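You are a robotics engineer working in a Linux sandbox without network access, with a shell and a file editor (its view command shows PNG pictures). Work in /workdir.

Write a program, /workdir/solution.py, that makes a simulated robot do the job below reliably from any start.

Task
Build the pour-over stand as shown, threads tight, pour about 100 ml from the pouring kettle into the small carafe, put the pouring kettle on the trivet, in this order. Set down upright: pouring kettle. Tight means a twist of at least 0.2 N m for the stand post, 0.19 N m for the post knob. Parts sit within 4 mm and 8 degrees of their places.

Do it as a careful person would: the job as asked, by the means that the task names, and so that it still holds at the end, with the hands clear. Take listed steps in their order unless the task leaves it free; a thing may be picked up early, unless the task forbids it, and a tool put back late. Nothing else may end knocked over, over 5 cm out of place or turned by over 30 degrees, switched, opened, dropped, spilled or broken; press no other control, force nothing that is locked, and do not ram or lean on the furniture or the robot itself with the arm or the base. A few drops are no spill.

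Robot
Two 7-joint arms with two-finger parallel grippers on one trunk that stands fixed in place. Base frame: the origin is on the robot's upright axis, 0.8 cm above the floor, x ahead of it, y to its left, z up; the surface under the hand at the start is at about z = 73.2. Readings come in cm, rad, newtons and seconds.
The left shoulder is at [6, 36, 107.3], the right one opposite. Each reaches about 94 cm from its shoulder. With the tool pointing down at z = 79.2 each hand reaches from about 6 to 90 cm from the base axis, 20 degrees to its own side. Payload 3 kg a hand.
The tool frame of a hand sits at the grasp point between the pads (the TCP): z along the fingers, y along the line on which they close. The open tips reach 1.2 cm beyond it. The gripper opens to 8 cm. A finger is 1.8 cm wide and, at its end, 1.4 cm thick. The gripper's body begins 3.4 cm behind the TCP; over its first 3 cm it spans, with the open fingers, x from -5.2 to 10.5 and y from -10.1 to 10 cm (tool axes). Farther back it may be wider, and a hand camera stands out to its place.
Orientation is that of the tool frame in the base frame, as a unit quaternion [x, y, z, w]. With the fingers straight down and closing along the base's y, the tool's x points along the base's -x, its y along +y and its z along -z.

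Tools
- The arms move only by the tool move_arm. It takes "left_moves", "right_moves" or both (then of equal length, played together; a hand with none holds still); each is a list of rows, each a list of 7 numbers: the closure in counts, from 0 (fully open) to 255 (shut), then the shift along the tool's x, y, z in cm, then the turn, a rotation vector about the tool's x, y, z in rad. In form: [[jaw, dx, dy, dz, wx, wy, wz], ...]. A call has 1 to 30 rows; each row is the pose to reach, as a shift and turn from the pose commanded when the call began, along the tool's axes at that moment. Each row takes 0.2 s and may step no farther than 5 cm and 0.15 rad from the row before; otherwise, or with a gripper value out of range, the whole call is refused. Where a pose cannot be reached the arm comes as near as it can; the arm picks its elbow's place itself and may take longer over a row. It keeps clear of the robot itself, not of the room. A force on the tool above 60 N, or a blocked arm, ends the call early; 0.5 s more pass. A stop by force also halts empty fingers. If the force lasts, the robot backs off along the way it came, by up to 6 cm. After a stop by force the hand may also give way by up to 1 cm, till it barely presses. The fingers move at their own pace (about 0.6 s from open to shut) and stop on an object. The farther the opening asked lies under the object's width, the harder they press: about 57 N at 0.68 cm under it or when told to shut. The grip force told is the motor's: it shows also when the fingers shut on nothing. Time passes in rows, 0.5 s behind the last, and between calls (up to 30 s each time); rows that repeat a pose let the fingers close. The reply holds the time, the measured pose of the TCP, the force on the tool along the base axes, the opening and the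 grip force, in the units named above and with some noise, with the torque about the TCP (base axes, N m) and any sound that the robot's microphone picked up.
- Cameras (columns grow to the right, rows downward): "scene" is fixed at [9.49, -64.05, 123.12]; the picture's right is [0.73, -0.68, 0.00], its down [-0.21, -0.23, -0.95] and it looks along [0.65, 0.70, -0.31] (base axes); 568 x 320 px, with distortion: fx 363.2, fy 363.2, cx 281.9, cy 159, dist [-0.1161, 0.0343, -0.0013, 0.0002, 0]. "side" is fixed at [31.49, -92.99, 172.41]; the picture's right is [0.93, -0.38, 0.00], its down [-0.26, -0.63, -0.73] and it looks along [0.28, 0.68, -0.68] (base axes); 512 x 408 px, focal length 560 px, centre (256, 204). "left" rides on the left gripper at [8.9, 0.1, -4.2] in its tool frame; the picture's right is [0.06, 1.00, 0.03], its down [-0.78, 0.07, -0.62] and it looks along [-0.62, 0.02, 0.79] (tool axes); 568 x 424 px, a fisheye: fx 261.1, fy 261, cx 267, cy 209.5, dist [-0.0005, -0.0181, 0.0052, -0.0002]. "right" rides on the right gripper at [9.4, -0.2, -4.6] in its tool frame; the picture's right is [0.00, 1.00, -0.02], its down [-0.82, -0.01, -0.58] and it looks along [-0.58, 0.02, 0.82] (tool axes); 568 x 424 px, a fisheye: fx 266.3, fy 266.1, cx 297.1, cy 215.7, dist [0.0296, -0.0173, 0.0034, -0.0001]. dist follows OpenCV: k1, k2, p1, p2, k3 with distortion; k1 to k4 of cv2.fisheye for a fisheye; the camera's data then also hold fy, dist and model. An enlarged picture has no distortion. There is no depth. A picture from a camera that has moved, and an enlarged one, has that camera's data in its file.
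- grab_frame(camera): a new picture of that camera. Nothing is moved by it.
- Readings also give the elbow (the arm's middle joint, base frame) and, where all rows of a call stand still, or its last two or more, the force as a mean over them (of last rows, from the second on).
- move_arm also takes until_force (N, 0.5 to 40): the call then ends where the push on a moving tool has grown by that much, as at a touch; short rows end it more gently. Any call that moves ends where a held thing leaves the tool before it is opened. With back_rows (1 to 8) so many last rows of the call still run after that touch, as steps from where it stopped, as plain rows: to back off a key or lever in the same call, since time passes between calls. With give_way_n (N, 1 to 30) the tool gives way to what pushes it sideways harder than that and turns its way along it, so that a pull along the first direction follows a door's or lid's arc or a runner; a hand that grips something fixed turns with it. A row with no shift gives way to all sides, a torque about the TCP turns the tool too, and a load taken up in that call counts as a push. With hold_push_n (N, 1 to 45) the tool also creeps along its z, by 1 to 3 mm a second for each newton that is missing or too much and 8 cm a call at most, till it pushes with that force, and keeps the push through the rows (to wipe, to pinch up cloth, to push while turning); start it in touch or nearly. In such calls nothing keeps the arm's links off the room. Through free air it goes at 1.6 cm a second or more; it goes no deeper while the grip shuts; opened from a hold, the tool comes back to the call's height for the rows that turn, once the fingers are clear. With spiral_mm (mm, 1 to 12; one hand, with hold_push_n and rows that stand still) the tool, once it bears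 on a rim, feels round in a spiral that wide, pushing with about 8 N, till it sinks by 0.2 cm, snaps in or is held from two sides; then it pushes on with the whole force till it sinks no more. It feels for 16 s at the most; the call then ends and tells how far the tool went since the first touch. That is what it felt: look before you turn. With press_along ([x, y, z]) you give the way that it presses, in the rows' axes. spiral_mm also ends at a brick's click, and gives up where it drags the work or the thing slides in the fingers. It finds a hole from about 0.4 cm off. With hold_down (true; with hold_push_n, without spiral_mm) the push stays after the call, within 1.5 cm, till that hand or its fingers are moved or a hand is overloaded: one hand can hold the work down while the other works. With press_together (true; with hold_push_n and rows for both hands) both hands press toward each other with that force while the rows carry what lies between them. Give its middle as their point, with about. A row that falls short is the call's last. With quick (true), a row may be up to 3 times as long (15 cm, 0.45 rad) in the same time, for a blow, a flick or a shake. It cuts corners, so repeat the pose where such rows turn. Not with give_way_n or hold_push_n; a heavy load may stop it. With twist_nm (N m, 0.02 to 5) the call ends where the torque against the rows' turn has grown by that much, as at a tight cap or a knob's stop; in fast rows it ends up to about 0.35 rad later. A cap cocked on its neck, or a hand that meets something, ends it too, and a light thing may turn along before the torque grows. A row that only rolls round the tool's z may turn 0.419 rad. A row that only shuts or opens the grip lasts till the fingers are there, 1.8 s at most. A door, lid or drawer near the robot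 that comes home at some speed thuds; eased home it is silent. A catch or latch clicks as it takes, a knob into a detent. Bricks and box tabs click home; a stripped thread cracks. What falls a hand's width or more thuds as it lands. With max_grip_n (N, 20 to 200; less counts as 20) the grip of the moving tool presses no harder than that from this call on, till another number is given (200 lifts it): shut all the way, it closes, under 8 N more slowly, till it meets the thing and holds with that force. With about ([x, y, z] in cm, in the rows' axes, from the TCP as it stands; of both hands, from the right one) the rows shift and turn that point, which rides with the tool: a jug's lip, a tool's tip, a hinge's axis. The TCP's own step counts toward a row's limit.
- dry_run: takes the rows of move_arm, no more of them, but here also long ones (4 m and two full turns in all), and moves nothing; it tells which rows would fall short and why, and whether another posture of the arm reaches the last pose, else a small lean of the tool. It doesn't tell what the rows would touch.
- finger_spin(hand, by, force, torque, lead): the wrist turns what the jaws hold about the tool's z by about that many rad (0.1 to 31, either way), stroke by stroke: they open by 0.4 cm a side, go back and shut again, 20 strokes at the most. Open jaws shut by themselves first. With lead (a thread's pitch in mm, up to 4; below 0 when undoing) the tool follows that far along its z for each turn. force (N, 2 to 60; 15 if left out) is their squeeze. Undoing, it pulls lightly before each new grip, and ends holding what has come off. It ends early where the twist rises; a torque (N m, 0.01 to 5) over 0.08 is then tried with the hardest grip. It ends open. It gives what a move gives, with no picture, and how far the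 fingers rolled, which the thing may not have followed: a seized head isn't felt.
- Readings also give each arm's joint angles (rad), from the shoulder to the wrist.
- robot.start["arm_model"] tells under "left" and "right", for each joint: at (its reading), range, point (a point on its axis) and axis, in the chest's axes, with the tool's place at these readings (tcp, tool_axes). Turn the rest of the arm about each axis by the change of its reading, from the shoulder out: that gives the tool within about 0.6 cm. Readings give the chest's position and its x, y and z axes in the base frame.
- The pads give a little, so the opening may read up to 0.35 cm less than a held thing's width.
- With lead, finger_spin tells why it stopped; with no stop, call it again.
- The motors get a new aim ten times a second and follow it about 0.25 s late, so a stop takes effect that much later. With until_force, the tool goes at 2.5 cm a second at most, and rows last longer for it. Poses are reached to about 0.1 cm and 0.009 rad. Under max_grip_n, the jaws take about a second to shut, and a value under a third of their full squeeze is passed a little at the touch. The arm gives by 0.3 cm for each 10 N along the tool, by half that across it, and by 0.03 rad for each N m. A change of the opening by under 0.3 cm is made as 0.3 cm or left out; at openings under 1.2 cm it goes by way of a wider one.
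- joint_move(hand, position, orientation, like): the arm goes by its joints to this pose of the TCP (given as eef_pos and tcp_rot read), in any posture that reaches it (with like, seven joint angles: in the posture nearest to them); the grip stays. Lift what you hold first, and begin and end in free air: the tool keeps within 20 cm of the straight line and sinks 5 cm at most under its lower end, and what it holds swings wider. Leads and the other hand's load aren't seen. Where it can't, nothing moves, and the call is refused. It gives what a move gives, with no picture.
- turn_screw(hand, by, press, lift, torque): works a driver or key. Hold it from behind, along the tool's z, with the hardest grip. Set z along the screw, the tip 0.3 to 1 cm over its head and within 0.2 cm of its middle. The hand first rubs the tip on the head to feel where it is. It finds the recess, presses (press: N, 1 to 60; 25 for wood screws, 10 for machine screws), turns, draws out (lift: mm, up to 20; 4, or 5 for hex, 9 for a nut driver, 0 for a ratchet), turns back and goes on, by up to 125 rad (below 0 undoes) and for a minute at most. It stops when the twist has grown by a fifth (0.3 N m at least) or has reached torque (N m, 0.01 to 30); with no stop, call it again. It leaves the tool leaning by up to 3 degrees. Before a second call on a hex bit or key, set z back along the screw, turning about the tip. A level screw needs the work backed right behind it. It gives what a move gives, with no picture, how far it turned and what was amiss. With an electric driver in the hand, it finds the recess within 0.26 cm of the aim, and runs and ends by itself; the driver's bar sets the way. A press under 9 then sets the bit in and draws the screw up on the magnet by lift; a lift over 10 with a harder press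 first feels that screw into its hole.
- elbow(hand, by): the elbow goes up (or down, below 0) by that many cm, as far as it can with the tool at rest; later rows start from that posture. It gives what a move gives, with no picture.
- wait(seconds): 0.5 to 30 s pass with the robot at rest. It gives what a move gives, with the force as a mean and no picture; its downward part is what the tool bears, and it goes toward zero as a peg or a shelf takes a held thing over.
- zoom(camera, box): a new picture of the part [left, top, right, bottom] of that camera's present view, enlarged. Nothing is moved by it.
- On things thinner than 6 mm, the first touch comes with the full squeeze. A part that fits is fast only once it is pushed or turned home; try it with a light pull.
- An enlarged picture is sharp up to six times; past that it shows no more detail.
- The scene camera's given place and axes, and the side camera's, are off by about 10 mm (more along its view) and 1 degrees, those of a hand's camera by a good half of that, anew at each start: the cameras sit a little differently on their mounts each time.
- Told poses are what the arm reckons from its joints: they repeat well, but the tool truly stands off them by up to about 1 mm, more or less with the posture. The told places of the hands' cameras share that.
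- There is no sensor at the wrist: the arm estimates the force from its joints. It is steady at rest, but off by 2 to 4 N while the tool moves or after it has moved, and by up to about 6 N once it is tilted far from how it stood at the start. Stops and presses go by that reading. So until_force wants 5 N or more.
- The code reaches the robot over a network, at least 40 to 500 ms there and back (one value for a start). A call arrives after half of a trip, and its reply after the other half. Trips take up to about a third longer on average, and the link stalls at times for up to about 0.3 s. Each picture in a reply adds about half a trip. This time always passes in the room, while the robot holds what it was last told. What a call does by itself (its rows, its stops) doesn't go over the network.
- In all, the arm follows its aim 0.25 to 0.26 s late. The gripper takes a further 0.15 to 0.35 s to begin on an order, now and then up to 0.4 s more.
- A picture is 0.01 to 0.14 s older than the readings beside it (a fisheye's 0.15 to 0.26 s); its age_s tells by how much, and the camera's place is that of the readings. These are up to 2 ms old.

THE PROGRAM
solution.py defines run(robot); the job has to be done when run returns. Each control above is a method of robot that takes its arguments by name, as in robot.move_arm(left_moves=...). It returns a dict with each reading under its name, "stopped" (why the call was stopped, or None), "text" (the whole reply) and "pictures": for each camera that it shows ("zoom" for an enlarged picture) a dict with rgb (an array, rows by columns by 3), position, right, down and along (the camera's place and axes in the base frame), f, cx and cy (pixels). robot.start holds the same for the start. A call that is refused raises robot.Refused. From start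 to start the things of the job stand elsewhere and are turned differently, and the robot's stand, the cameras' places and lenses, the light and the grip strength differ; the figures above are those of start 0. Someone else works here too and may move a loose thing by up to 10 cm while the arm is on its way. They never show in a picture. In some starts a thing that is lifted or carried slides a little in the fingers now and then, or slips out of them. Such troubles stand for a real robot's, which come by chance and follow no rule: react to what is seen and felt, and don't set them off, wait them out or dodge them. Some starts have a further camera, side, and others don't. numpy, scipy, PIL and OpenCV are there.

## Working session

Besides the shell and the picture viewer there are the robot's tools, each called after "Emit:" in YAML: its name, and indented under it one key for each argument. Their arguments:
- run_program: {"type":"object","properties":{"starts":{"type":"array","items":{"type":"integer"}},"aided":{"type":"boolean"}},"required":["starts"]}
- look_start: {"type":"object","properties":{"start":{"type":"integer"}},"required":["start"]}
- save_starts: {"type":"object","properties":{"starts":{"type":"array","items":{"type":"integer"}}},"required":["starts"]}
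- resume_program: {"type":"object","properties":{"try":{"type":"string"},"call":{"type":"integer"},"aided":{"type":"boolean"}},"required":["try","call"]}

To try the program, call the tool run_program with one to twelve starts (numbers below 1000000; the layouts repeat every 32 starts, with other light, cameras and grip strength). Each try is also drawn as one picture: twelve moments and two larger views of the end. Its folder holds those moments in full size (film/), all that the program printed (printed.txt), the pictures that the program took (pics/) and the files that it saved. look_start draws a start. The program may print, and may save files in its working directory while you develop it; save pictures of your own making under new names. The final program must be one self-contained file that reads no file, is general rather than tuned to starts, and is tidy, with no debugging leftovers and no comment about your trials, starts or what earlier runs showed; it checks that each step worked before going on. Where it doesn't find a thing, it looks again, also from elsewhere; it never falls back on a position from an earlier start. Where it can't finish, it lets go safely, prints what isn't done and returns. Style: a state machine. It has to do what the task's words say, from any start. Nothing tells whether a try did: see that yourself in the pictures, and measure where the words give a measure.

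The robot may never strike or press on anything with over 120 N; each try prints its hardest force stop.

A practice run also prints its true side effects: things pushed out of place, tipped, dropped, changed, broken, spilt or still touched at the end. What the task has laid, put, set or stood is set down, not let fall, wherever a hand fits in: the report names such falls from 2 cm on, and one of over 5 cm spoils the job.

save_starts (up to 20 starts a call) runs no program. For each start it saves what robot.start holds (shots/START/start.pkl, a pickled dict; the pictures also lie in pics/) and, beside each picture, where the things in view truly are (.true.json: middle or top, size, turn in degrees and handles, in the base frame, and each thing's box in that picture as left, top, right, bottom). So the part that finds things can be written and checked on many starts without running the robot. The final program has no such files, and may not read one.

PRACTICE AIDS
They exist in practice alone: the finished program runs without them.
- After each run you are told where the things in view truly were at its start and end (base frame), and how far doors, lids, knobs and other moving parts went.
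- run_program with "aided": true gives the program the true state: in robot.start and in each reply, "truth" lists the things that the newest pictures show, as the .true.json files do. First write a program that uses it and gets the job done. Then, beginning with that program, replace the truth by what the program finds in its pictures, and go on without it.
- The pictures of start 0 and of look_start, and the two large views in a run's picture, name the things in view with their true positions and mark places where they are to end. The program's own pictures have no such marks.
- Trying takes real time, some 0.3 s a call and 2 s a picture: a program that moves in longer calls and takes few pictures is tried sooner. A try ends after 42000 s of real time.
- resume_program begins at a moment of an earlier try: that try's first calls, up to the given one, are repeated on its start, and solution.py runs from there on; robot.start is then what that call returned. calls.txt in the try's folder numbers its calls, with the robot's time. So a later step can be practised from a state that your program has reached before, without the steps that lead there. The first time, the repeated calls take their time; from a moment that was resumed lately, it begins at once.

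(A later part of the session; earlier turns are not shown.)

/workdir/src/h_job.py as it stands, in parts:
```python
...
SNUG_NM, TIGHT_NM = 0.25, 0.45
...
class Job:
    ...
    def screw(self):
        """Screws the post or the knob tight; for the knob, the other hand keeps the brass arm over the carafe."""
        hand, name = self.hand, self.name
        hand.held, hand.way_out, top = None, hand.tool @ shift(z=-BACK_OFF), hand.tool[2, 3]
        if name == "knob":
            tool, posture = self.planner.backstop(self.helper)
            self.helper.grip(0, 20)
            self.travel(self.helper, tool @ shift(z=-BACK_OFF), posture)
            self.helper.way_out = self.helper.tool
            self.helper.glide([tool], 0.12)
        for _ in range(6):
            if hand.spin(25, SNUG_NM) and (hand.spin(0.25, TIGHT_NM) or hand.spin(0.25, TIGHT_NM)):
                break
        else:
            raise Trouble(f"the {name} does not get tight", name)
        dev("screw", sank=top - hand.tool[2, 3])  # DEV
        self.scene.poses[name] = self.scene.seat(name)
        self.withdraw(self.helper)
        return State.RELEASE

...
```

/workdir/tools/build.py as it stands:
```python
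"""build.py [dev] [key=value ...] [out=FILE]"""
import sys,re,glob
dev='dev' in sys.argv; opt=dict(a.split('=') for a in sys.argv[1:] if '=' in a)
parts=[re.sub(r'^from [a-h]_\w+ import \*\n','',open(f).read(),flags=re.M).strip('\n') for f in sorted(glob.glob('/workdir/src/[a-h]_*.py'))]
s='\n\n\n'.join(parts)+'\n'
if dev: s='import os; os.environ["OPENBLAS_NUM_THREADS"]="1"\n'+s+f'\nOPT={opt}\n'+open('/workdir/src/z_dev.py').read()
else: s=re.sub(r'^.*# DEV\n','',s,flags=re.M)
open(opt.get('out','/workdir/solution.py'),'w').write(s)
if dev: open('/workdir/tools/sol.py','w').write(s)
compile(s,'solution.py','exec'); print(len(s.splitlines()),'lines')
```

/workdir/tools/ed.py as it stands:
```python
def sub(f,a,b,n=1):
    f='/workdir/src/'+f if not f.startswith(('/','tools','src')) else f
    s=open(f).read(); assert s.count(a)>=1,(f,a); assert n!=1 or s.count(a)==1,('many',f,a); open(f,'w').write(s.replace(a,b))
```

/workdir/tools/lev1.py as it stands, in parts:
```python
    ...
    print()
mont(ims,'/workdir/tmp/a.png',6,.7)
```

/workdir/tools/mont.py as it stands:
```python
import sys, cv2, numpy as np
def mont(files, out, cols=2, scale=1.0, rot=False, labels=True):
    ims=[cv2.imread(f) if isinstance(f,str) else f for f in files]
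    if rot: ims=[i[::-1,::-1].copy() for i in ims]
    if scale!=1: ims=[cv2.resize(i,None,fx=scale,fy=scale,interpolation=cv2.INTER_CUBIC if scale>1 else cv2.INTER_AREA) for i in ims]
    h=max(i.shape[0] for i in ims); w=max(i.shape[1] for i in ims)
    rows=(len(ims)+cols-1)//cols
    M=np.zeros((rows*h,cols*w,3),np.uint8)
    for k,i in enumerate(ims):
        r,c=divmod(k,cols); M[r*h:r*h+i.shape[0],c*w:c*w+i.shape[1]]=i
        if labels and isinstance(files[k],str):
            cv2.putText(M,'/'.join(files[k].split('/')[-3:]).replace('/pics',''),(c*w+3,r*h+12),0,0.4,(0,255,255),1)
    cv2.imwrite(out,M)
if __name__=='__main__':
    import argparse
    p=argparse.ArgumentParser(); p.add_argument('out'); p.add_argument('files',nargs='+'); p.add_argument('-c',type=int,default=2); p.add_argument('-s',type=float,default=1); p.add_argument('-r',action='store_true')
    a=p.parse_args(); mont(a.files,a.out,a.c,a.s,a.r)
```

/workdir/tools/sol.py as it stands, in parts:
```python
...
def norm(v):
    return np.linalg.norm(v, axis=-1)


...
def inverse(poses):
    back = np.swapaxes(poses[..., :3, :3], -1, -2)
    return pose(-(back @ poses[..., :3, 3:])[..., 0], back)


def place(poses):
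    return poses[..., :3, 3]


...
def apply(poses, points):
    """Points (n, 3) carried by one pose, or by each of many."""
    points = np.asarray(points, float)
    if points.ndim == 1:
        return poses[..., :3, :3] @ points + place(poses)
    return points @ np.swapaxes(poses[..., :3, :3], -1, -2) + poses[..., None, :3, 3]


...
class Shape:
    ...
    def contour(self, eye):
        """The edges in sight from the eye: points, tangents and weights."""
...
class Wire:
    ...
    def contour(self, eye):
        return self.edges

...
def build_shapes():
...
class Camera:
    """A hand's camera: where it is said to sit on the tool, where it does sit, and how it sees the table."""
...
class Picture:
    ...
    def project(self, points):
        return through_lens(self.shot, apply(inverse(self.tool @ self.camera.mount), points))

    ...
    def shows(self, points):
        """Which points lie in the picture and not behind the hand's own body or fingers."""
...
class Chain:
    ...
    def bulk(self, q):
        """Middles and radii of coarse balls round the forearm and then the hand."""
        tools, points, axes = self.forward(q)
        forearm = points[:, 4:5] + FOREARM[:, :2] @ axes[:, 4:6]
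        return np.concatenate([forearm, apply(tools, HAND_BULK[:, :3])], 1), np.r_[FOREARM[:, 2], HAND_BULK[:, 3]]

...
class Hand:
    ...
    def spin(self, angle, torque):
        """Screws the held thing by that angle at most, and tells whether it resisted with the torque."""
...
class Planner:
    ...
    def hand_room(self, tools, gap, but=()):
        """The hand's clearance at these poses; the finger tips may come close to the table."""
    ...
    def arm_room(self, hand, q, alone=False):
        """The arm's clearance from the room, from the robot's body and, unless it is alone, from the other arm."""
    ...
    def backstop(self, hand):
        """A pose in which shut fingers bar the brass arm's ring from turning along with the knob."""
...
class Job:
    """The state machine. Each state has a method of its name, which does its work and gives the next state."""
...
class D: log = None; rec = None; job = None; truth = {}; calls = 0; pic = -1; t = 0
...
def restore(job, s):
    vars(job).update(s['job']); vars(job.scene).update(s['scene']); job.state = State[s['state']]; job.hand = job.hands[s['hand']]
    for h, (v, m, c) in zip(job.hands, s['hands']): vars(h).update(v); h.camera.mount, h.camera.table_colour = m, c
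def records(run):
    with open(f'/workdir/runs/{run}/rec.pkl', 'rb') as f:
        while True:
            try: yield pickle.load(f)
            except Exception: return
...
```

```bash
cd /workdir && cat runs/028_start10/log.txt | head -150
```

```text
CALIBRATE ['cork pad'] left  call 0 t 0.0 cpu 1 cost 0.0
    room p7 base merit=[1.19 1.05 1.19 1.19]
    room p7 room merit=[1.2  1.18 0.87 1.22]
    room p7 leaflet merit=[1.23 0.69 0.67 0.73]
SURVEY ['cork pad'] left  call 16 t 13.1 cpu 3 cost 0.0
SEARCH ['cork pad'] left  call 36 t 42.5 cpu 11 cost 1.0
PLAN ['cork pad'] left  call 36 t 42.5 cpu 11 cost 1.0
PICK ['cork pad'] left  call 36 t 42.5 cpu 11 cost 1.8
    around p16 trivet like=1.5
    around p16 brass arm like=1.42
    around p16 cork pad like=1.39
    around p16 knob like=1.48
    measure p17 cork pad by=[-0.11  0.13  0.  ] like=1.2 err=[-0.03 -0.04  0.07]
CARRY ['cork pad'] left  call 47 t 72.7 cpu 11 cost 1.8
    hold p18 cork pad by=[ 0.03 -0.    0.08] rot=[ 0.06 -0.09 -0.  ] like=1.29 err=[-0.1  -0.02  0.04]
SEAT ['cork pad'] left  call 51 t 78.7 cpu 12 cost 0.8
    around p19 brass arm like=1.33
    hold p20 cork pad by=[ 0.01 -0.    0.02] rot=[ 0.04  0.58 -0.02] like=1.38 err=[-0.1  -0.03  0.04]
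    measure p20 base by=[-0.03  0.11 -0.  ] like=1.44 err=[-0.04 -0.08  0.07]
    hold p21 cork pad by=[ 0.01 -0.   -0.02] rot=[ 0.04 -0.88 -0.01] like=1.41 err=[-0.03 -0.01  0.06]
    seat p21 high=-0.05
RELEASE ['cork pad'] left  call 56 t 86.5 cpu 12 cost 0.8
CHECK ['cork pad'] left  call 58 t 91.1 cpu 12 cost 0.8
    measure p22 base by=[-0.02 -0.02 -0.  ] like=1.45 err=[-0.06 -0.1   0.07]
    check p22 off=[-0.02 -0.09  0.  ] rot=[-0.21 -0.17 -0.  ] like=1.42
PLAN ['carafe'] left  call 59 t 91.1 cpu 12 cost 0.8
PICK ['carafe'] left  call 59 t 91.1 cpu 13 cost 1.5
    around p23 kettle like=1.29
    around p23 trivet like=1.49
    around p23 dripper like=1.49
    around p23 brass arm like=1.36
    around p23 post like=1.38
    around p23 carafe like=1.85
    around p23 knob like=1.5
    measure p24 carafe by=[ 0.01  0.2  -0.  ] like=1.63 err=[-0.06 -0.09 -0.04]
CARRY ['carafe'] left  call 67 t 107.9 cpu 13 cost 1.5
    hold p25 carafe by=[ 0.1  -0.   -0.01] rot=[ 0.34 -2.08 -0.02] like=1.59 err=[-0.12 -0.15  0.09]
SEAT ['carafe'] left  call 71 t 112.1 cpu 13 cost 0.8
    around p26 brass arm like=1.49
    hold p27 carafe by=[0.1  0.01 0.01] rot=[-0.1   0.84  0.03] like=1.87 err=[-0.04  0.01  0.09]
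    measure p27 base by=[-0.03  0.   -0.  ] like=1.46 err=[-0.09 -0.09  0.07]
    measure p27 cork pad by=[ 0.07 -0.03 -0.  ] like=1.45 err=[0.   0.01 0.07]
    hold p28 carafe by=[ 0.02  0.   -0.03] rot=[-0.13  0.08  0.05] like=1.86 err=[0.01 0.02 0.1 ]
    hold p29 carafe by=[ 0.02  0.   -0.02] rot=[-0.12 -0.11  0.09] like=1.84 err=[0.04 0.07 0.14]
    hold p30 carafe by=[ 0.02  0.   -0.01] rot=[-0.04 -0.02  0.07] like=1.85 err=[0.03 0.03 0.12]
    hold p31 carafe by=[-0.01  0.    0.01] rot=[-0.07 -0.01  0.08] like=1.82 err=[-0.03  0.04  0.08]
    seat p31 high=0.17
RELEASE ['carafe'] left  call 83 t 125.7 cpu 13 cost 0.8
CHECK ['carafe'] left  call 85 t 130.4 cpu 13 cost 0.8
    measure p32 base by=[-0.07  0.07  0.  ] like=1.38 err=[-0.1  -0.05  0.07]
    check p32 off=[ 0.02 -0.1  -0.  ] rot=[-0.36 -0.27 -0.  ] like=1.83
PLAN ['post'] left  call 86 t 130.4 cpu 13 cost 0.8
PICK ['post'] left via call 86 t 130.4 cpu 14 cost 8.6
    around p33 dripper like=1.24
    around p33 post like=1.43
    measure p34 post by=[ 0.08 -0.01 -0.26] like=1.42 err=[ 0.02 -0.07 -0.11]
CARRY ['post'] left via call 96 t 150.3 cpu 14 cost 8.6
    hold p35 post by=[ 0.04 -0.   -0.07] rot=[ 0.04 -0.18  0.01] like=1.38 err=[-0.03 -0.12  0.  ]
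SEAT ['post'] left via call 102 t 160.0 cpu 15 cost 1.3
    around p36 dripper like=1.38
    around p36 knob like=1.5
    hold p37 post by=[ 0.02 -0.   -0.04] rot=[ 0.03 -0.36  0.06] like=1.42 err=[-0.09  0.01 -0.1 ]
    hold p38 post by=[ 0.   -0.    0.01] rot=[0.02 0.22 0.12] like=1.4 err=[-0.07  0.02 -0.01]
    seat p38 high=-0.08
RELEASE ['post'] left via call 107 t 168.0 cpu 15 cost 1.3
PLAN ['post'] left via call 109 t 172.7 cpu 15 cost 1.3
PICK ['post'] left  call 109 t 172.7 cpu 16 cost 1.7
    around p39 dripper like=1.28
    around p39 brass arm like=1.43
    around p39 post like=1.41
    around p39 knob like=1.48
    measure p40 post by=[-0.11 -0.28 -0.  ] like=1.33 err=[-0.07 -0.08  0.02]
CARRY ['post'] left  call 120 t 192.4 cpu 16 cost 1.7
    hold p41 post by=[ 0.06 -0.    0.1 ] rot=[ 0.12 -0.58  0.01] like=1.44 err=[-0.06 -0.09 -0.03]
SEAT ['post'] left  call 123 t 195.9 cpu 16 cost 0.8
    around p42 trivet like=1.48
    around p42 dripper like=1.35
    around p42 brass arm like=1.49
    around p42 knob like=1.5
    hold p43 post by=[ 0.   -0.    0.05] rot=[ 0.09  0.1  -0.01] like=1.47 err=[-0.02 -0.08 -0.05]
    measure p43 base by=[ 0.11 -0.05 -0.  ] like=1.44 err=[ 0.01 -0.1   0.07]
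    hold p44 post by=[-0.   -0.    0.01] rot=[-0.05 -0.12 -0.01] like=1.48 err=[-0.03 -0.07 -0.05]
    hold p45 post by=[-0.01 -0.    0.  ] rot=[-0.01  0.03  0.  ] like=1.46 err=[-0.09 -0.13 -0.05]
    hold p46 post by=[-0.01 -0.    0.  ] rot=[ 0.04  0.   -0.01] like=1.46 err=[-0.08 -0.03 -0.03]
    hold p47 post by=[-0.01 -0.    0.01] rot=[-0.04  0.04 -0.  ] like=1.46 err=[ 0.03 -0.07 -0.05]
    seat p47 high=-0.15
SCREW ['post'] left  call 134 t 208.5 cpu 17 cost 0.8
    ! finger_spin 25  {'fingers rolled': 19.722}
    ! finger_spin 25 the twist at the wrist rose to the torque asked for {'fingers rolled': 4.992}
    ! finger_spin 0.25  {'fingers rolled': 0.244}
    ! finger_spin 0.25  {'fingers rolled': 0.244}
    ! finger_spin 25 the twist at the wrist rose to the torque asked for {'fingers rolled': 0.0}
    ! finger_spin 0.25  {'fingers rolled': 0.244}
    ! finger_spin 0.25  {'fingers rolled': 0.244}
    ! finger_spin 25 the twist at the wrist rose to the torque asked for {'fingers rolled': 0.035}
    ! finger_spin 0.25  {'fingers rolled': 0.244}
    ! finger_spin 0.25  {'fingers rolled': 0.244}
    ! finger_spin 25 the twist at the wrist rose to the torque asked for {'fingers rolled': 0.0}
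    ! finger_spin 0.25  {'fingers rolled': 0.244}
    ! finger_spin 0.25  {'fingers rolled': 0.244}
    ! finger_spin 25 the twist at the wrist rose to the torque asked for {'fingers rolled': 0.035}
    ! finger_spin 0.25  {'fingers rolled': 0.244}
    ! finger_spin 0.25  {'fingers rolled': 0.244}
Trouble in SCREW: the post does not get tight
RECOVER ['post'] left  call 150 t 437.5 cpu 17 cost 0.8
SEARCH ['post'] left  call 155 t 463.3 cpu 17 cost 0.8
Trouble in SEARCH: not found: post
RECOVER ['post'] left  call 180 t 500.4 cpu 25 cost 1.4
SEARCH ['post'] left  call 181 t 504.1 cpu 25 cost 1.4
Trouble in SEARCH: not found: post
RECOVER ['post'] left  call 206 t 545.3 cpu 34 cost 1.5
SEARCH ['post'] left  call 207 t 548.9 cpu 34 cost 1.5
Trouble in SEARCH: not found: post
RECOVER ['post'] left  call 232 t 590.3 cpu 42 cost 1.5
SEARCH ['post'] left  call 233 t 593.7 cpu 42 cost 1.5
Trouble in SEARCH: not found: post
RECOVER ['post'] left  call 258 t 635.0 cpu 51 cost 1.5
SEARCH ['post'] left  call 259 t 638.5 cpu 51 cost 1.5
Trouble in SEARCH: not found: post
RECOVER ['post'] left  call 284 t 678.8 cpu 59 cost 1.5
SEARCH ['post'] left  call 285 t 682.5 cpu 59 cost 1.5
Trouble in SEARCH: not found: post
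RECOVER ['post'] left  call 310 t 722.5 cpu 68 cost 1.5
SEARCH ['post'] left  call 311 t 726.1 cpu 68 cost 1.5
Trouble in SEARCH: not found: post
LET_GO ['post'] left  call 336 t 767.6 cpu 77 cost 1.5
PARK ['post'] left  call 336 t 767.6 cpu 77 cost 1.5
Not done: screw the post onto the base
Not done: put the brass arm on the post
Not done: screw the knob onto the post
Not done: set the dripper in the ring
Not done: pour 100 ml into the carafe
Not done: put the kettle on the trivet
poured 0 cpu 77
```

```bash
cd /workdir && cat > tools/calls.py <<'E'
"""calls.py RUN first last [full]"""
import sys; sys.path.insert(0,'/workdir/tools')
from sol import *
import glob
run=os.path.basename(glob.glob('/workdir/runs/'+sys.argv[1]+('' if 'start' in sys.argv[1] else '*'))[0]); a,b=int(sys.argv[2]),int(sys.argv[3]); n=0
for r in records(run):
    if r[0]=='snap': n=r[3]
    if r[0]=='call':
        n+=1
        if a<=n<=b:
            name,k,q=r[1:]
            s='left' if 'left' in str(k.get('hand',''))+str(list(k))+str(k.get('camera')) else 'right'
            if 'L' in sys.argv: s='left'
            if 'R' in sys.argv: s='right'
            if 'full' in sys.argv: print(n,name,{x:y for x,y in k.items() if 'moves' not in x},q['text']); continue
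            print(n,name,s[0],*[f'{x}={y}' for x,y in k.items() if x in('by','torque','until_force','twist_nm','max_grip_n','spiral_mm')],'t',q.get('time_s'),*[q.get(f'{s}_{x}') for x in ('eef_pos','force','torque','finger_gap')],(q.get('stopped') or '')[:40])
E
python tools/calls.py 028 128 142; python tools/calls.py 028 136 136 full | cut -c1-200 | grep -v right
```

```text
128 move_arm l t 201.6 [71.04, 23.39, 93.0] [0.9, -0.1, -0.5] [-0.02, 0.05, 0.07] 2.11 
129 zoom l t None None None None None 
130 move_arm l t 203.3 [71.08, 23.44, 92.86] [-0.3, 1.3, -0.9] [-0.08, -0.14, 0.12] 2.11 
131 zoom l t None None None None None 
132 move_arm l t 205.1 [71.07, 23.35, 92.62] [1.3, 0.6, -0.7] [0.06, 0.09, -0.01] 2.11 
133 zoom l t None None None None None 
134 move_arm l until_force=6 t 208.5 [71.02, 23.29, 91.39] [-2.8, -0.7, 1.1] [-0.25, 0.16, 0.03] 2.09 stopped in row 11 (left hand): the force
135 finger_spin l by=25 torque=0.25 t 274.1 [70.9, 23.28, 90.71] [1.0, 0.0, 1.0] [-0.07, -0.01, -0.1] 3.33 
136 finger_spin l by=25 torque=0.25 t 317.8 [70.93, 23.26, 90.53] [0.8, -0.2, 1.3] [-0.08, 0.12, 0.0] 3.4 the twist at the wrist rose to the torqu
137 finger_spin l by=0.25 torque=0.45 t 324.0 [70.94, 23.27, 90.55] [1.0, 0.6, 1.8] [-0.19, 0.15, 0.12] 3.33 
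138 finger_spin l by=0.25 torque=0.45 t 330.3 [70.97, 23.3, 90.55] [1.6, -0.2, 1.1] [0.04, 0.09, -0.09] 3.42 
139 finger_spin l by=25 torque=0.25 t 342.5 [70.97, 23.3, 90.56] [0.3, 0.1, 0.8] [-0.08, 0.08, 0.09] 3.33 the twist at the wrist rose to the torqu
140 finger_spin l by=0.25 torque=0.45 t 348.8 [70.99, 23.29, 90.56] [1.0, -1.5, 0.4] [0.06, 0.06, 0.09] 3.42 
141 finger_spin l by=0.25 torque=0.45 t 354.4 [71.02, 23.28, 90.55] [0.4, 0.5, 0.3] [-0.14, 0.01, 0.11] 3.33 
142 finger_spin l by=25 torque=0.25 t 367.4 [71.02, 23.25, 90.54] [-0.1, 0.2, 0.9] [-0.12, -0.03, -0.03] 3.42 the twist at the wrist rose to the torqu
136 finger_spin {'hand': 'left', 'by': 25, 'force': 30, 'torque': 0.25, 'lead': 1.5} time_s: 317.8
left_eef_pos: [70.93, 23.26, 90.53]
left_tcp_rot: [0.849, 0.529, -0.002, -0.009]
left_force: [0.8, -0.2, 1.3]
left_mean force: [0.56, -0.35, 1.25]
left_torque: [-0.08, 0.12, 0.0]
left_finger_gap: 3.4
left_grasp_force: 0.0
left_joint angles: [-0.126, 0.569, 0.367, 1.742, -0.264, 0.894, -1.67]
left_elbow: [29.69, 36.0, 129.79]
chest position: [-0.0, 0.01, 107.29]
chest axes: [[1.0, 0.0, 0.0], [0.0, 1.0, 0.0], [0.0, 0.0, 1.0]]
fingers rolled: 4.992
strokes: 5
stopped: the twist at the wrist rose to the torque asked for
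```

```bash
cd /workdir && PYTHONPATH=tools python - <<'E'
from ed import sub
sub('h_job.py',"""            if hand.spin(25, SNUG_NM) and (hand.spin(0.25, TIGHT_NM) or hand.spin(0.25, TIGHT_NM)):
                break
""","""            if hand.spin(25, SNUG_NM):
                hand.spin(0.5, TIGHT_NM)
                break
""")
E
python tools/build.py dev resume=028_start10
```

```text
1709 lines
```

Emit:
resume_program:
  try: "028_start10"
  call: 134
  aided: true

```text
start 10: the program ran to its end; ended at 670 s after 185 calls; force stops 0; side effects: none; picture: runs/029_start10/film.png
truly, at the start (base frame, cm): cork pad middle [54.7, 26.9, 74.7], turned -76.0 degrees; small carafe middle [76.6, 37.3, 80.2], turned -38.0 degrees; brass arm middle [58.3, 14.7, 75.0], turned -75.0 degrees; cone dripper middle [71.3, 48.0, 77.6], turned -47.0 degrees; stand post middle [51.6, 42.5, 75.4], turned 131.0 degrees; post knob middle [69.7, 35.9, 75.0], turned -145.0 degrees; pouring kettle middle [72.8, -8.3, 79.1], turned -158.0 degrees; trivet top [64.6, 0.1, 74.8], turned -168.0 degrees; trivet middle [64.6, 0.1, 74.4], turned -78.0 degrees
truly, at the end (base frame, cm): cork pad middle [71.7, 23.0, 76.1], turned -134.0 degrees; small carafe middle [71.8, 23.1, 82.7], turned -68.0 degrees; brass arm middle [70.1, 26.5, 91.3], turned -74.0 degrees; cone dripper middle [71.3, 48.0, 77.6], turned -47.0 degrees; stand post middle [68.7, 31.7, 84.8], turned -131.0 degrees; post knob middle [68.7, 31.7, 94.4], turned -111.0 degrees; pouring kettle middle [72.8, -8.3, 79.1], turned -158.0 degrees; trivet top [64.6, 0.1, 74.8], turned -168.0 degrees; stand base middle [70.7, 26.0, 75.5], turned -71.0 degrees; trivet middle [64.6, 0.1,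 74.4], turned -78.0 degrees; pour-over stand leaflet middle [103.6, 17.5, 87.3], turned -71.0 degrees
truly, parts that move: sample box inner wall turns from 90 (shut) to 0 (open) degrees: -0 at the start, -0 to -0 on the way, -0 at the end; sample box wall top turns from 90 (shut) to 0 (open) degrees: -0 at the start, -0 to -0 on the way, -0 at the end; sample box front wall turns from 90 (shut) to 0 (open) degrees: -0 at the start, -0 to -0 on the way, -0 at the end; sample box left front ear turns from 90 (shut) to 0 (open) degrees: -0 at the start, -0 to -0 on the way, -0 at the end
Trouble in SCREW: no way was found to steady the brass arm
Trouble in SCREW: no way was found to steady the brass arm
Trouble in SCREW: no way was found to steady the brass arm
Trouble in SEAT: the base is not where it was
Trouble in SCREW: no way was found to steady the brass arm
Trouble in SCREW: no way was found to steady the brass arm
Trouble in SCREW: no way was found to steady the brass arm
Trouble in PICK: the left hand did not arrive: stopped in row 9 (left hand): the held thing left the tool; the commanded pose is now the measured one
Not done: screw the knob onto the post
Not done: set the dripper in the ring
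Not done: pour 100 ml into the carafe
Not done: put the kettle on the trivet
poured 0 cpu 10
```

```bash
cd /workdir && cat runs/029_start10/log.txt | grep -v around | head -150
```

```text
SCREW ['post'] left  call 134 t 208.5 cpu 1 cost 0.0
    ! finger_spin 25  {'fingers rolled': 19.722}
    ! finger_spin 25 the twist at the wrist rose to the torque asked for {'fingers rolled': 5.009}
    ! finger_spin 0.5  {'fingers rolled': 0.506}
    screw p-1 sank=0.91
RELEASE ['post'] left  call 137 t 315.4 cpu 1 cost 0.0
CHECK ['post'] left  call 139 t 320.1 cpu 1 cost 0.0
    measure p0 base by=[-0.16  0.06 -0.  ] like=1.43 err=[-0.15 -0.14  0.07]
    check p0 off=[ 0.03 -0.16 -0.  ] rot=[-0.57 -0.02  0.  ] like=1.43
PLAN ['brass arm'] left  call 140 t 320.1 cpu 1 cost 0.0
PICK ['brass arm'] left  call 140 t 320.1 cpu 1 cost 1.7
    measure p2 brass arm by=[-0.05  0.16  0.  ] like=1.42 err=[-0.08 -0.02  0.07]
CARRY ['brass arm'] left  call 150 t 337.9 cpu 1 cost 1.7
    hold p3 brass arm by=[ 0.03 -0.    0.07] rot=[-0.04  0.22 -0.15] like=1.34 err=[-0.11 -0.01  0.07]
SEAT ['brass arm'] left  call 155 t 344.3 cpu 2 cost 0.8
    hold p5 brass arm by=[-0.01 -0.    0.01] rot=[-0.04  0.1  -0.02] like=1.39 err=[-0.11 -0.01  0.07]
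    measure p5 base by=[ 0.11 -0.17 -0.  ] like=1.45 err=[-0.04 -0.31  0.07]
    measure p5 post by=[ 0.03  0.01 -0.  ] like=1.44 err=[-0.1  -0.11  0.02]
    hold p6 brass arm by=[-0.01 -0.    0.  ] rot=[-0.02  0.05 -0.01] like=1.39 err=[-0.07 -0.05  0.01]
    hold p7 brass arm by=[-0.01 -0.    0.01] rot=[-0.03 -0.03 -0.01] like=1.37 err=[-0.08 -0.08  0.05]
    hold p8 brass arm by=[-0.   -0.    0.01] rot=[-0.03  0.03  0.02] like=1.37 err=[-0.06 -0.04  0.07]
    seat p8 high=-0.14
RELEASE ['brass arm'] left  call 165 t 361.4 cpu 2 cost 0.8
CHECK ['brass arm'] left  call 167 t 366.0 cpu 2 cost 0.8
    measure p9 base by=[ 0.   -0.05 -0.  ] like=1.31 err=[-0.01 -0.35  0.07]
    check p9 off=[-0.01  0.36  0.25] rot=[0.49 2.76 0.76] like=1.31
PLAN ['knob'] left  call 168 t 366.0 cpu 2 cost 0.8
PICK ['knob'] left  call 168 t 366.0 cpu 3 cost 2.1
    measure p11 knob by=[-0.01  0.09  0.  ] like=1.49 err=[-0.1  -0.08  0.02]
CARRY ['knob'] left  call 177 t 386.4 cpu 3 cost 2.1
    hold p12 knob by=[-0.03  0.    0.06] rot=[-0.02  0.41  0.  ] like=1.38 err=[-0.06 -0.04  0.05]
SEAT ['knob'] left  call 181 t 391.7 cpu 3 cost 1.0
    hold p14 knob by=[-0.03  0.    0.03] rot=[-0.01  0.2  -0.  ] like=1.37 err=[ 0.01 -0.1  -0.04]
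    measure p14 base by=[-0.    0.19 -0.  ] like=1.49 err=[-0.01 -0.16  0.07]
    measure p14 brass arm by=[-0.16  0.13  0.  ] like=1.23 err=[-0.23  0.1   0.37]
    hold p15 knob by=[-0.01  0.    0.02] rot=[-0.   -0.02 -0.  ] like=1.35 err=[-0.02 -0.02 -0.08]
    seat p15 high=0.17
    ! move_arm  stopped in row 3 (left hand): it sank and bears again, or is held from two sides; the commanded pose is now the measured one {}
    spiral p15 high=-0.28 found=stopped in row 3 (left hand): it sank and bears again, or is held from two sides; the commanded pose is now the measured one
SCREW ['knob'] left  call 187 t 407.4 cpu 4 cost 1.0
Trouble in SCREW: no way was found to steady the brass arm
RECOVER ['knob'] left  call 187 t 407.4 cpu 4 cost 1.0
SEARCH ['knob'] left  call 189 t 412.7 cpu 4 cost 1.0
PLAN ['knob'] left  call 189 t 412.7 cpu 4 cost 1.0
PICK ['knob'] left  call 189 t 412.7 cpu 4 cost 2.1
    measure p17 knob by=[ 0.13 -0.29 -0.  ] like=1.46 err=[-0.12 -0.02  0.02]
CARRY ['knob'] left  call 197 t 427.4 cpu 4 cost 2.1
    hold p18 knob by=[-0.02 -0.    0.07] rot=[-0.    0.62  0.  ] like=1.34 err=[-0.08 -0.03  0.02]
SEAT ['knob'] left  call 200 t 430.8 cpu 4 cost 1.0
    hold p20 knob by=[-0.02 -0.    0.03] rot=[ 0.    0.33 -0.  ] like=1.43 err=[-0.08 -0.07  0.02]
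    measure p20 base by=[ 0.13 -0.13 -0.  ] like=1.52 err=[-0.04 -0.16  0.07]
    measure p20 brass arm by=[-0.14  0.21  0.  ] like=1.11 err=[-0.34  0.18  0.37]
    hold p21 knob by=[-0.02 -0.    0.02] rot=[ 0.   -0.02  0.  ] like=1.36 err=[-0.01 -0.   -0.01]
    hold p22 knob by=[-0.02 -0.    0.01] rot=[ 0.   -0.06  0.  ] like=1.33 err=[-0.04  0.01 -0.09]
    hold p23 knob by=[-0.02 -0.    0.01] rot=[0.01 0.   0.  ] like=1.34 err=[-0.03 -0.01 -0.06]
    hold p24 knob by=[-0.02 -0.    0.01] rot=[0.01 0.   0.01] like=1.36 err=[-0.01  0.07 -0.1 ]
    seat p24 high=0.15
    ! move_arm  stopped in row 3 (left hand): it sank and bears again, or is held from two sides; the commanded pose is now the measured one {}
    spiral p24 high=-0.3 found=stopped in row 3 (left hand): it sank and bears again, or is held from two sides; the commanded pose is now the measured one
SCREW ['knob'] left  call 213 t 452.3 cpu 5 cost 1.0
Trouble in SCREW: no way was found to steady the brass arm
RECOVER ['knob'] left  call 213 t 452.3 cpu 5 cost 1.0
SEARCH ['knob'] left  call 215 t 457.3 cpu 5 cost 1.0
PLAN ['knob'] left  call 215 t 457.3 cpu 5 cost 1.0
PICK ['knob'] left  call 215 t 457.3 cpu 5 cost 2.1
    measure p26 knob by=[ 0.38 -0.18 -0.  ] like=1.45 err=[-0.08 -0.04  0.02]
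CARRY ['knob'] left  call 223 t 470.8 cpu 5 cost 2.1
    hold p27 knob by=[-0.04  0.    0.07] rot=[-0.02  0.42 -0.  ] like=1.37 err=[-0.05 -0.1  -0.05]
SEAT ['knob'] left  call 226 t 473.2 cpu 5 cost 1.0
    hold p29 knob by=[-0.03 -0.    0.03] rot=[-0.    0.22 -0.  ] like=1.4 err=[-0.    0.   -0.05]
    measure p29 base by=[ 0.23 -0.03 -0.  ] like=1.52 err=[-0.04 -0.07  0.07]
    measure p29 brass arm by=[-0.06 -0.15 -0.  ] like=1.13 err=[-0.26 -0.09  0.37]
    hold p30 knob by=[-0.02  0.    0.03] rot=[-0.   -0.03 -0.  ] like=1.31 err=[-0.08 -0.05 -0.02]
    hold p31 knob by=[-0.03 -0.    0.01] rot=[0.   0.03 0.  ] like=1.35 err=[-0.   -0.03 -0.08]
    seat p31 high=-0.14
    spiral p31 high=-0.12
SCREW ['knob'] left  call 234 t 499.9 cpu 5 cost 1.0
Trouble in SCREW: no way was found to steady the brass arm
RECOVER ['knob'] left  call 234 t 499.9 cpu 5 cost 1.0
SEARCH ['knob'] left  call 236 t 505.3 cpu 5 cost 1.0
PLAN ['knob'] left  call 236 t 505.3 cpu 5 cost 1.0
PICK ['knob'] left  call 236 t 505.3 cpu 6 cost 2.2
    measure p33 knob by=[0.33 0.44 0.  ] like=1.39 err=[-0.1  -0.06  0.02]
CARRY ['knob'] left  call 244 t 521.6 cpu 6 cost 2.2
    hold p34 knob by=[ 0.03 -0.    0.02] rot=[ 0.01  0.46 -0.01] like=0.92 err=[-0.13  0.01  0.17]
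SEAT ['knob'] left  call 247 t 524.3 cpu 6 cost 1.0
    hold p36 knob by=[-0. -0.  0.] rot=[-0.    0.34  0.  ] like=0.89 err=[-0.1  -0.03  0.14]
    measure p36 base by=[ 0.06  0.61 -0.  ] like=0.53 err=[ 1.25 -4.01  0.07]
Trouble in SEAT: the base is not where it was
RECOVER ['knob'] left  call 249 t 524.3 cpu 6 cost 1.0
SEARCH ['knob'] left  call 250 t 526.5 cpu 6 cost 1.0
PLAN ['knob'] left  call 258 t 538.2 cpu 7 cost 1.0
CARRY ['knob'] left  call 258 t 538.2 cpu 7 cost 1.0
    hold p39 knob by=[-0. -0. -0.] rot=[0.01 0.45 0.  ] like=0.85 err=[-0.11 -0.05  0.13]
SEAT ['knob'] left  call 263 t 545.8 cpu 8 cost 1.0
    hold p41 knob by=[ 0.01 -0.   -0.01] rot=[ 0.01  0.39 -0.  ] like=0.98 err=[-0.15 -0.01  0.16]
    measure p41 base by=[-0.05 -0.23 -0.  ] like=1.39 err=[ 0.04 -0.29  0.07]
    measure p41 brass arm by=[-0.08  0.08  0.  ] like=1.16 err=[-0.19 -0.07  0.37]
    hold p42 knob by=[ 0. -0.  0.] rot=[0.   0.31 0.  ] like=0.89 err=[-0.13 -0.05  0.14]
    hold p43 knob by=[ 0. -0. -0.] rot=[ 0.01  0.39 -0.  ] like=0.93 err=[-0.15 -0.04  0.25]
    seat p43 high=0.19
    ! move_arm  stopped in row 3 (left hand): it sank and bears again, or is held from two sides; the commanded pose is now the measured one {}
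    spiral p43 high=-0.01 found=stopped in row 3 (left hand): it sank and bears again, or is held from two sides; the commanded pose is now the measured one
SCREW ['knob'] left  call 271 t 567.0 cpu 8 cost 1.0
Trouble in SCREW: no way was found to steady the brass arm
RECOVER ['knob'] left  call 271 t 567.0 cpu 8 cost 1.0
SEARCH ['knob'] left  call 273 t 572.1 cpu 8 cost 1.0
PLAN ['knob'] left  call 273 t 572.1 cpu 8 cost 1.0
PICK ['knob'] left  call 273 t 572.1 cpu 8 cost 2.1
    measure p45 knob by=[ 0.07 -0.05  0.  ] like=1.43 err=[-0.07 -0.03  0.02]
CARRY ['knob'] left  call 281 t 586.7 cpu 8 cost 2.1
    hold p46 knob by=[-0.01  0.    0.09] rot=[-0.    0.46  0.01] like=1.34 err=[-0.08 -0.04  0.03]
SEAT ['knob'] left  call 284 t 589.8 cpu 9 cost 1.0
    hold p48 knob by=[-0.02 -0.    0.02] rot=[ 0.01  0.33 -0.01] like=1.43 err=[-0.09  0.    0.02]
    measure p48 base by=[-0.03  0.05 -0.  ] like=1.47 err=[-0.08 -0.16  0.07]
    measure p48 brass arm by=[ 0.11 -0.02 -0.  ] like=0.94 err=[ 0.09 -0.04  0.37]
    hold p49 knob by=[-0. -0.  0.] rot=[ 0.02  0.02 -0.02] like=1.43 err=[-0.14 -0.08  0.02]
    seat p49 high=-0.1
    ! move_arm  stopped in row 3 (left hand): it sank and bears again, or is held from two sides; the commanded pose is now the measured one {}
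    spiral p49 high=-0.26 found=stopped in row 3 (left hand): it sank and bears again, or is held from two sides; the commanded pose is now the measured one
SCREW ['knob'] left  call 290 t 602.8 cpu 9 cost 1.0
Trouble in SCREW: no way was found to steady the brass arm
RECOVER ['knob'] left  call 290 t 602.8 cpu 9 cost 1.0
SEARCH ['knob'] left  call 292 t 607.8 cpu 9 cost 1.0
PLAN ['knob'] left  call 292 t 607.8 cpu 9 cost 1.0
PICK ['knob'] left  call 292 t 607.8 cpu 9 cost 2.1
    measure p51 knob by=[-0.09  0.09  0.  ] like=1.45 err=[-0.06 -0.07  0.02]
CARRY ['knob'] left  call 300 t 621.4 cpu 9 cost 2.1
    hold p52 knob by=[-0.   -0.    0.08] rot=[-0.    0.55  0.01] like=1.42 err=[-0.09 -0.01 -0.01]
SEAT ['knob'] left  call 303 t 623.9 cpu 9 cost 1.0
    hold p54 knob by=[-0.02 -0.    0.01] rot=[0.01 0.27 0.  ] like=1.4 err=[-0.08 -0.1  -0.02]
    measure p54 base by=[-0.04  0.27 -0.  ] like=1.41 err=[-0.1  -0.11  0.07]
    measure p54 brass arm by=[-0.07  0.52  0.  ] like=0.91 err=[-0.14  0.54  0.37]
    hold p55 knob by=[-0.01 -0.    0.01] rot=[0.01 0.16 0.  ] like=1.37 err=[-0.08 -0.08  0.03]
    seat p55 high=0.21
    spiral p55 high=-0.03
SCREW ['knob'] left  call 309 t 649.0 cpu 10 cost 1.0
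Trouble in SCREW: no way was found to steady the brass arm
RECOVER ['knob'] left  call 309 t 649.0 cpu 10 cost 1.0
SEARCH ['knob'] left  call 311 t 654.9 cpu 10 cost 1.0
PLAN ['knob'] left  call 311 t 654.9 cpu 10 cost 1.0
PICK ['knob'] left  call 311 t 654.9 cpu 10 cost 2.1
    measure p57 knob by=[-0.06 -0.5   0.  ] like=1.46 err=[-0.1  -0.03  0.02]
    ! move_arm  stopped in row 9 (left hand): the held thing left the tool; the commanded pose is now the measured one {}
Trouble in PICK: the left hand did not arrive: stopped in row 9 (left hand): the held thing left the tool; the commanded pose is now the measured one
LET_GO ['knob'] left  call 319 t 670.0 cpu 10 cost 2.1
PARK ['knob'] left  call 319 t 670.0 cpu 10 cost 2.1
Not done: screw the knob onto the post
Not done: set the dripper in the ring
Not done: pour 100 ml into the carafe
```

```bash
cd /workdir && cat > tools/rl.py <<'E'
"""helpers on recorded runs"""
import sys,glob; sys.path.insert(0,'/workdir/tools')
from sol import *
from mont import mont
def rundir(a): return os.path.basename(sorted(glob.glob('/workdir/runs/'+(a.replace(':','_start') if ':' in a else a+'*')))[0])
class Fake:
    Refused=KeyError
    def __init__(s,st): s.start=st
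SH={}
def job_at(run,call=None,state=None,step=None):
    """the Job as it was at the (last) snapshot with this call no., or the first with that state/step"""
    snap=None
    for r in records(rundir(run)):
        if r[0]=='start': st=r[1]
        if r[0]=='snap' and (call is None or r[3]==call) and state in (None,r[2]['state']) and step in (None,*r[2]['job']['todo'][:1]):
            snap=r
            if state or step: break
    job=D.job=Job(Fake(st)); job.scene.shapes=SH.setdefault('s',job.scene.shapes); restore(job,snap[2]); return job
def pics(run,idx=None):
    for r in records(rundir(run)):
        if r[0]=='pic' and (idx is None or r[3] in idx):
            shot=dict(r[1],rgb=cv2.imdecode(r[1]['rgb'],1)); m=r[2]
            c=Camera.__new__(Camera); c.shot,c.told,c.mount,c.table_colour=shot,m['told'],m['mount'],m['colour']
            p=Picture(shot,c,m['gap']); p.meta,p.idx=m,r[3]; yield p
def draw(p,pts,im,col=(255,0,255)):
    for u in p.project(pts):
        if np.all(abs(u)<2000): cv2.circle(im,tuple(int(round(v*8)) for v in u),4,col,-1,cv2.LINE_AA,3)
def overlay(p,items=None,plain=False):
    im=p.shot['rgb'][...,::-1].copy(); m=p.meta; S=SH.setdefault('s',None) or SH.update(s=build_shapes()) or SH['s']
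    if items is None: items=list(m['poses'].items())+([(m['held'],m['tool']@m['hold'])] if m['held'] else [])
    for n,at in items*(not plain):
        X=apply(at,S[n].contour(apply(inverse(at),p.eye))[0]); draw(p,X[p.shows(X)],im)
    cv2.putText(im,'p%d %s'%(p.idx,m['state']),(5,22),0,.7,(0,255,255),2); return im
if __name__=='__main__':
    # rl.py RUN i,j,k cols scale [plain]
    idx=[int(v) for v in sys.argv[2].split(',')]
    mont([overlay(p,plain='plain' in sys.argv) for p in pics(sys.argv[1],idx)],'/workdir/tmp/a.png',int(sys.argv[3]),float(sys.argv[4]))
E
python tools/rl.py 029 33,34,35,36,39,41 3 0.7; python tools/calls.py 029 236 250
```

```text
236 move_arm l t 505.3 [71.22, 23.53, 101.52] [0.1, -0.3, 0.9] [0.03, -0.14, -0.02] 4.43 
237 move_arm l max_grip_n=200 t 506.5 [71.22, 23.54, 101.52] [0.1, -0.2, 1.0] [0.02, -0.14, -0.03] 4.43 
238 joint_move l t 510.3 [71.12, 23.5, 101.93] [0.5, -1.6, 1.6] [-0.04, 0.08, 0.16] 4.43 
239 move_arm l t 511.2 [71.11, 23.48, 101.93] [0.5, -1.7, 1.7] [-0.03, 0.09, 0.16] 4.43 
240 grab_frame l t None None None None None 
241 zoom l t None None None None None 
242 move_arm l until_force=8 t 517.1 [71.36, 23.91, 94.98] [0.1, -0.5, 2.5] [-0.02, 0.05, 0.22] 4.43 
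243 move_arm l max_grip_n=200.0 t 519.0 [71.4, 23.95, 94.99] [0.1, -0.6, 1.9] [-0.01, 0.08, 0.14] 2.68 
244 move_arm l t 521.6 [71.38, 23.93, 99.01] [0.4, -0.1, 0.1] [-0.01, 0.03, 0.05] 2.68 
245 zoom l t None None None None None 
246 joint_move l t 523.4 [71.1, 23.5, 99.32] [1.9, 1.4, 1.1] [-0.28, 0.08, 0.06] 2.68 
247 move_arm l t 524.3 [71.1, 23.47, 99.3] [2.1, 0.2, 0.4] [-0.1, 0.17, -0.09] 2.68 
248 grab_frame l t None None None None None 
249 zoom l t None None None None None 
250 move_arm l t 526.5 [71.1, 23.47, 99.3] [2.2, 0.1, 0.4] [-0.09, 0.18, -0.09] 2.68 
```

View /workdir/tmp/a.png

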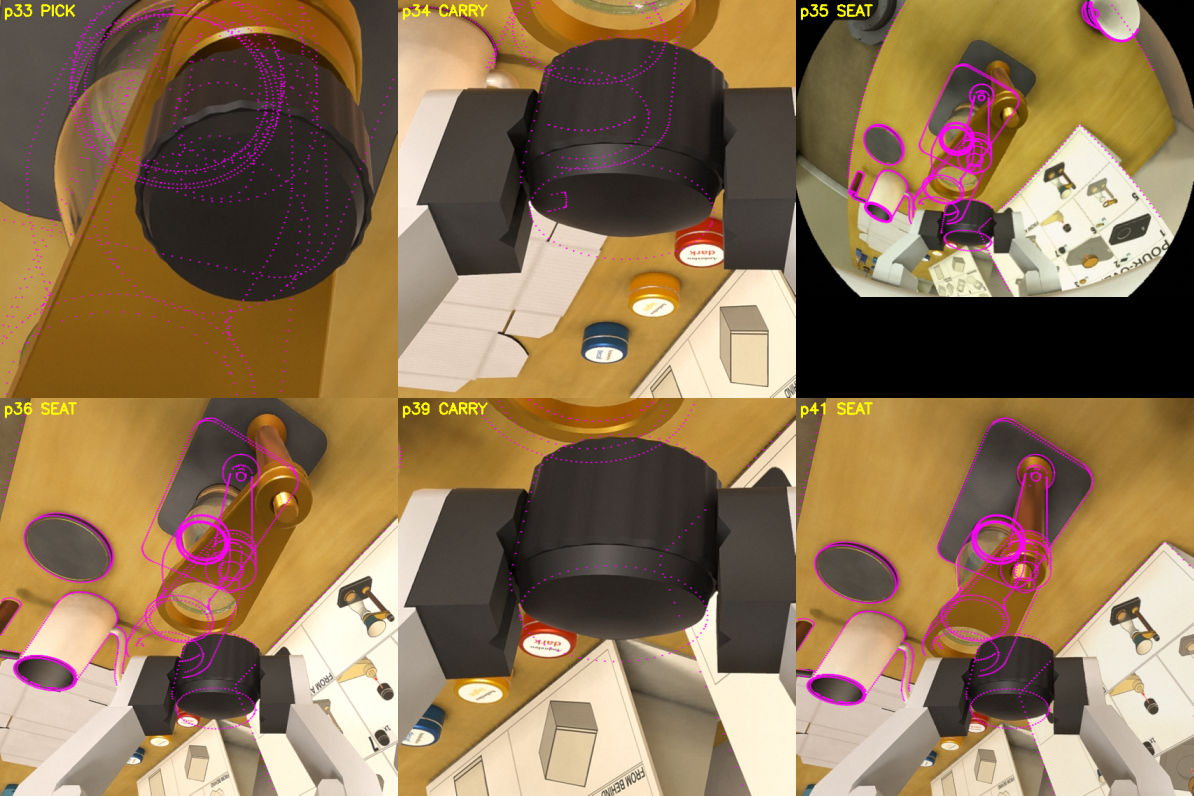

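```bash
cd /workdir && cat > tmp/t.py <<'E'
import sys; sys.path.insert(0,'tools')
from rl import *
job=job_at('029',state='SCREW',step='knob'); P=job.planner; hand=job.helper
print([ (h.side,h.q,place(h.tool),h.tool[:3,0]) for h in job.hands])
orig=P.reach
def reach(hand,tools,gap,but=(),rise=0,back=0,alone=True):
    print('room',np.sort(P.hand_room(tools,gap,but))[::-1][:60:6])
    c,q=orig(hand,tools,gap,but,rise,back,True); print('alone',np.isfinite(c).any(1).sum(),c.min())
    ok=np.isfinite(c); print('arm',np.sort(P.arm_room(hand,q[ok]))[::-1][:20])
    i=np.argmax(P.arm_room(hand,q[ok])); m,r=hand.chain.bulk(q[ok][i:i+1]); (t,),s=job.hand.chain.bulk(job.hand.q[None])
    print((norm(m[0][:,None]-t)-r[:,None]-s)[8:,8:])
    return orig(hand,tools,gap,but,rise,back,alone)
P.reach=reach
P.backstop(hand)
E
python tmp/t.py 2>&1 | tail -30
```

```text
[('left', array([ 0.2 ,  0.46, -0.  ,  1.75, -0.02,  0.92,  1.33]), array([70.95, 23.3 , 94.96]), array([-0.43, -0.9 , -0.02])), ('right', array([-0.55, -0.55, -0.  ,  2.15, -0.  ,  1.55, -2.  ]), array([ 38.17, -55.78, 124.9 ]), array([-0.12, -0.99, -0.  ]))]
room [1.91 1.88 1.82 1.77 1.74 1.7  1.64 1.56 1.51 1.48]
alone 1 5.126408712206094
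arm [-2.92]
[[22.55 19.87 18.2  18.24 21.73 16.35 12.86 21.69]
 [20.14 16.63 14.08 13.24 16.47 11.88  7.44 16.2 ]
 [18.75 14.4  10.86  8.81 11.61  8.31  2.64 11.01]
 [19.13 13.97  9.3   5.55  7.37  6.55 -0.    6.32]
 [21.7  16.99 12.89  9.89 10.16 11.97  3.71 11.06]
 [18.26 12.83  7.77  3.41  7.1   2.57  0.69  3.77]
 [29.98 24.66 19.62 14.83 16.77 15.01 10.85 13.69]
 [22.81 17.24 11.91  6.89  7.35  9.37  4.06  6.08]]
Traceback (most recent call last):
  File "/workdir/tmp/t.py", line 14, in <module>
    P.backstop(hand)
    ~~~~~~~~~~^^^^^^
  File "/workdir/tools/sol.py", line 1229, in backstop
    return self.cheapest(cost, postures, tools, "steady the brass arm")
           ~~~~~~~~~~~~~^^^^^^^^^^^^^^^^^^^^^^^^^^^^^^^^^^^^^^^^^^^^^^^
  File "/workdir/tools/sol.py", line 1198, in cheapest
    raise Trouble(f"no way was found to {purpose}")
sol.Trouble: no way was found to steady the brass arm
```

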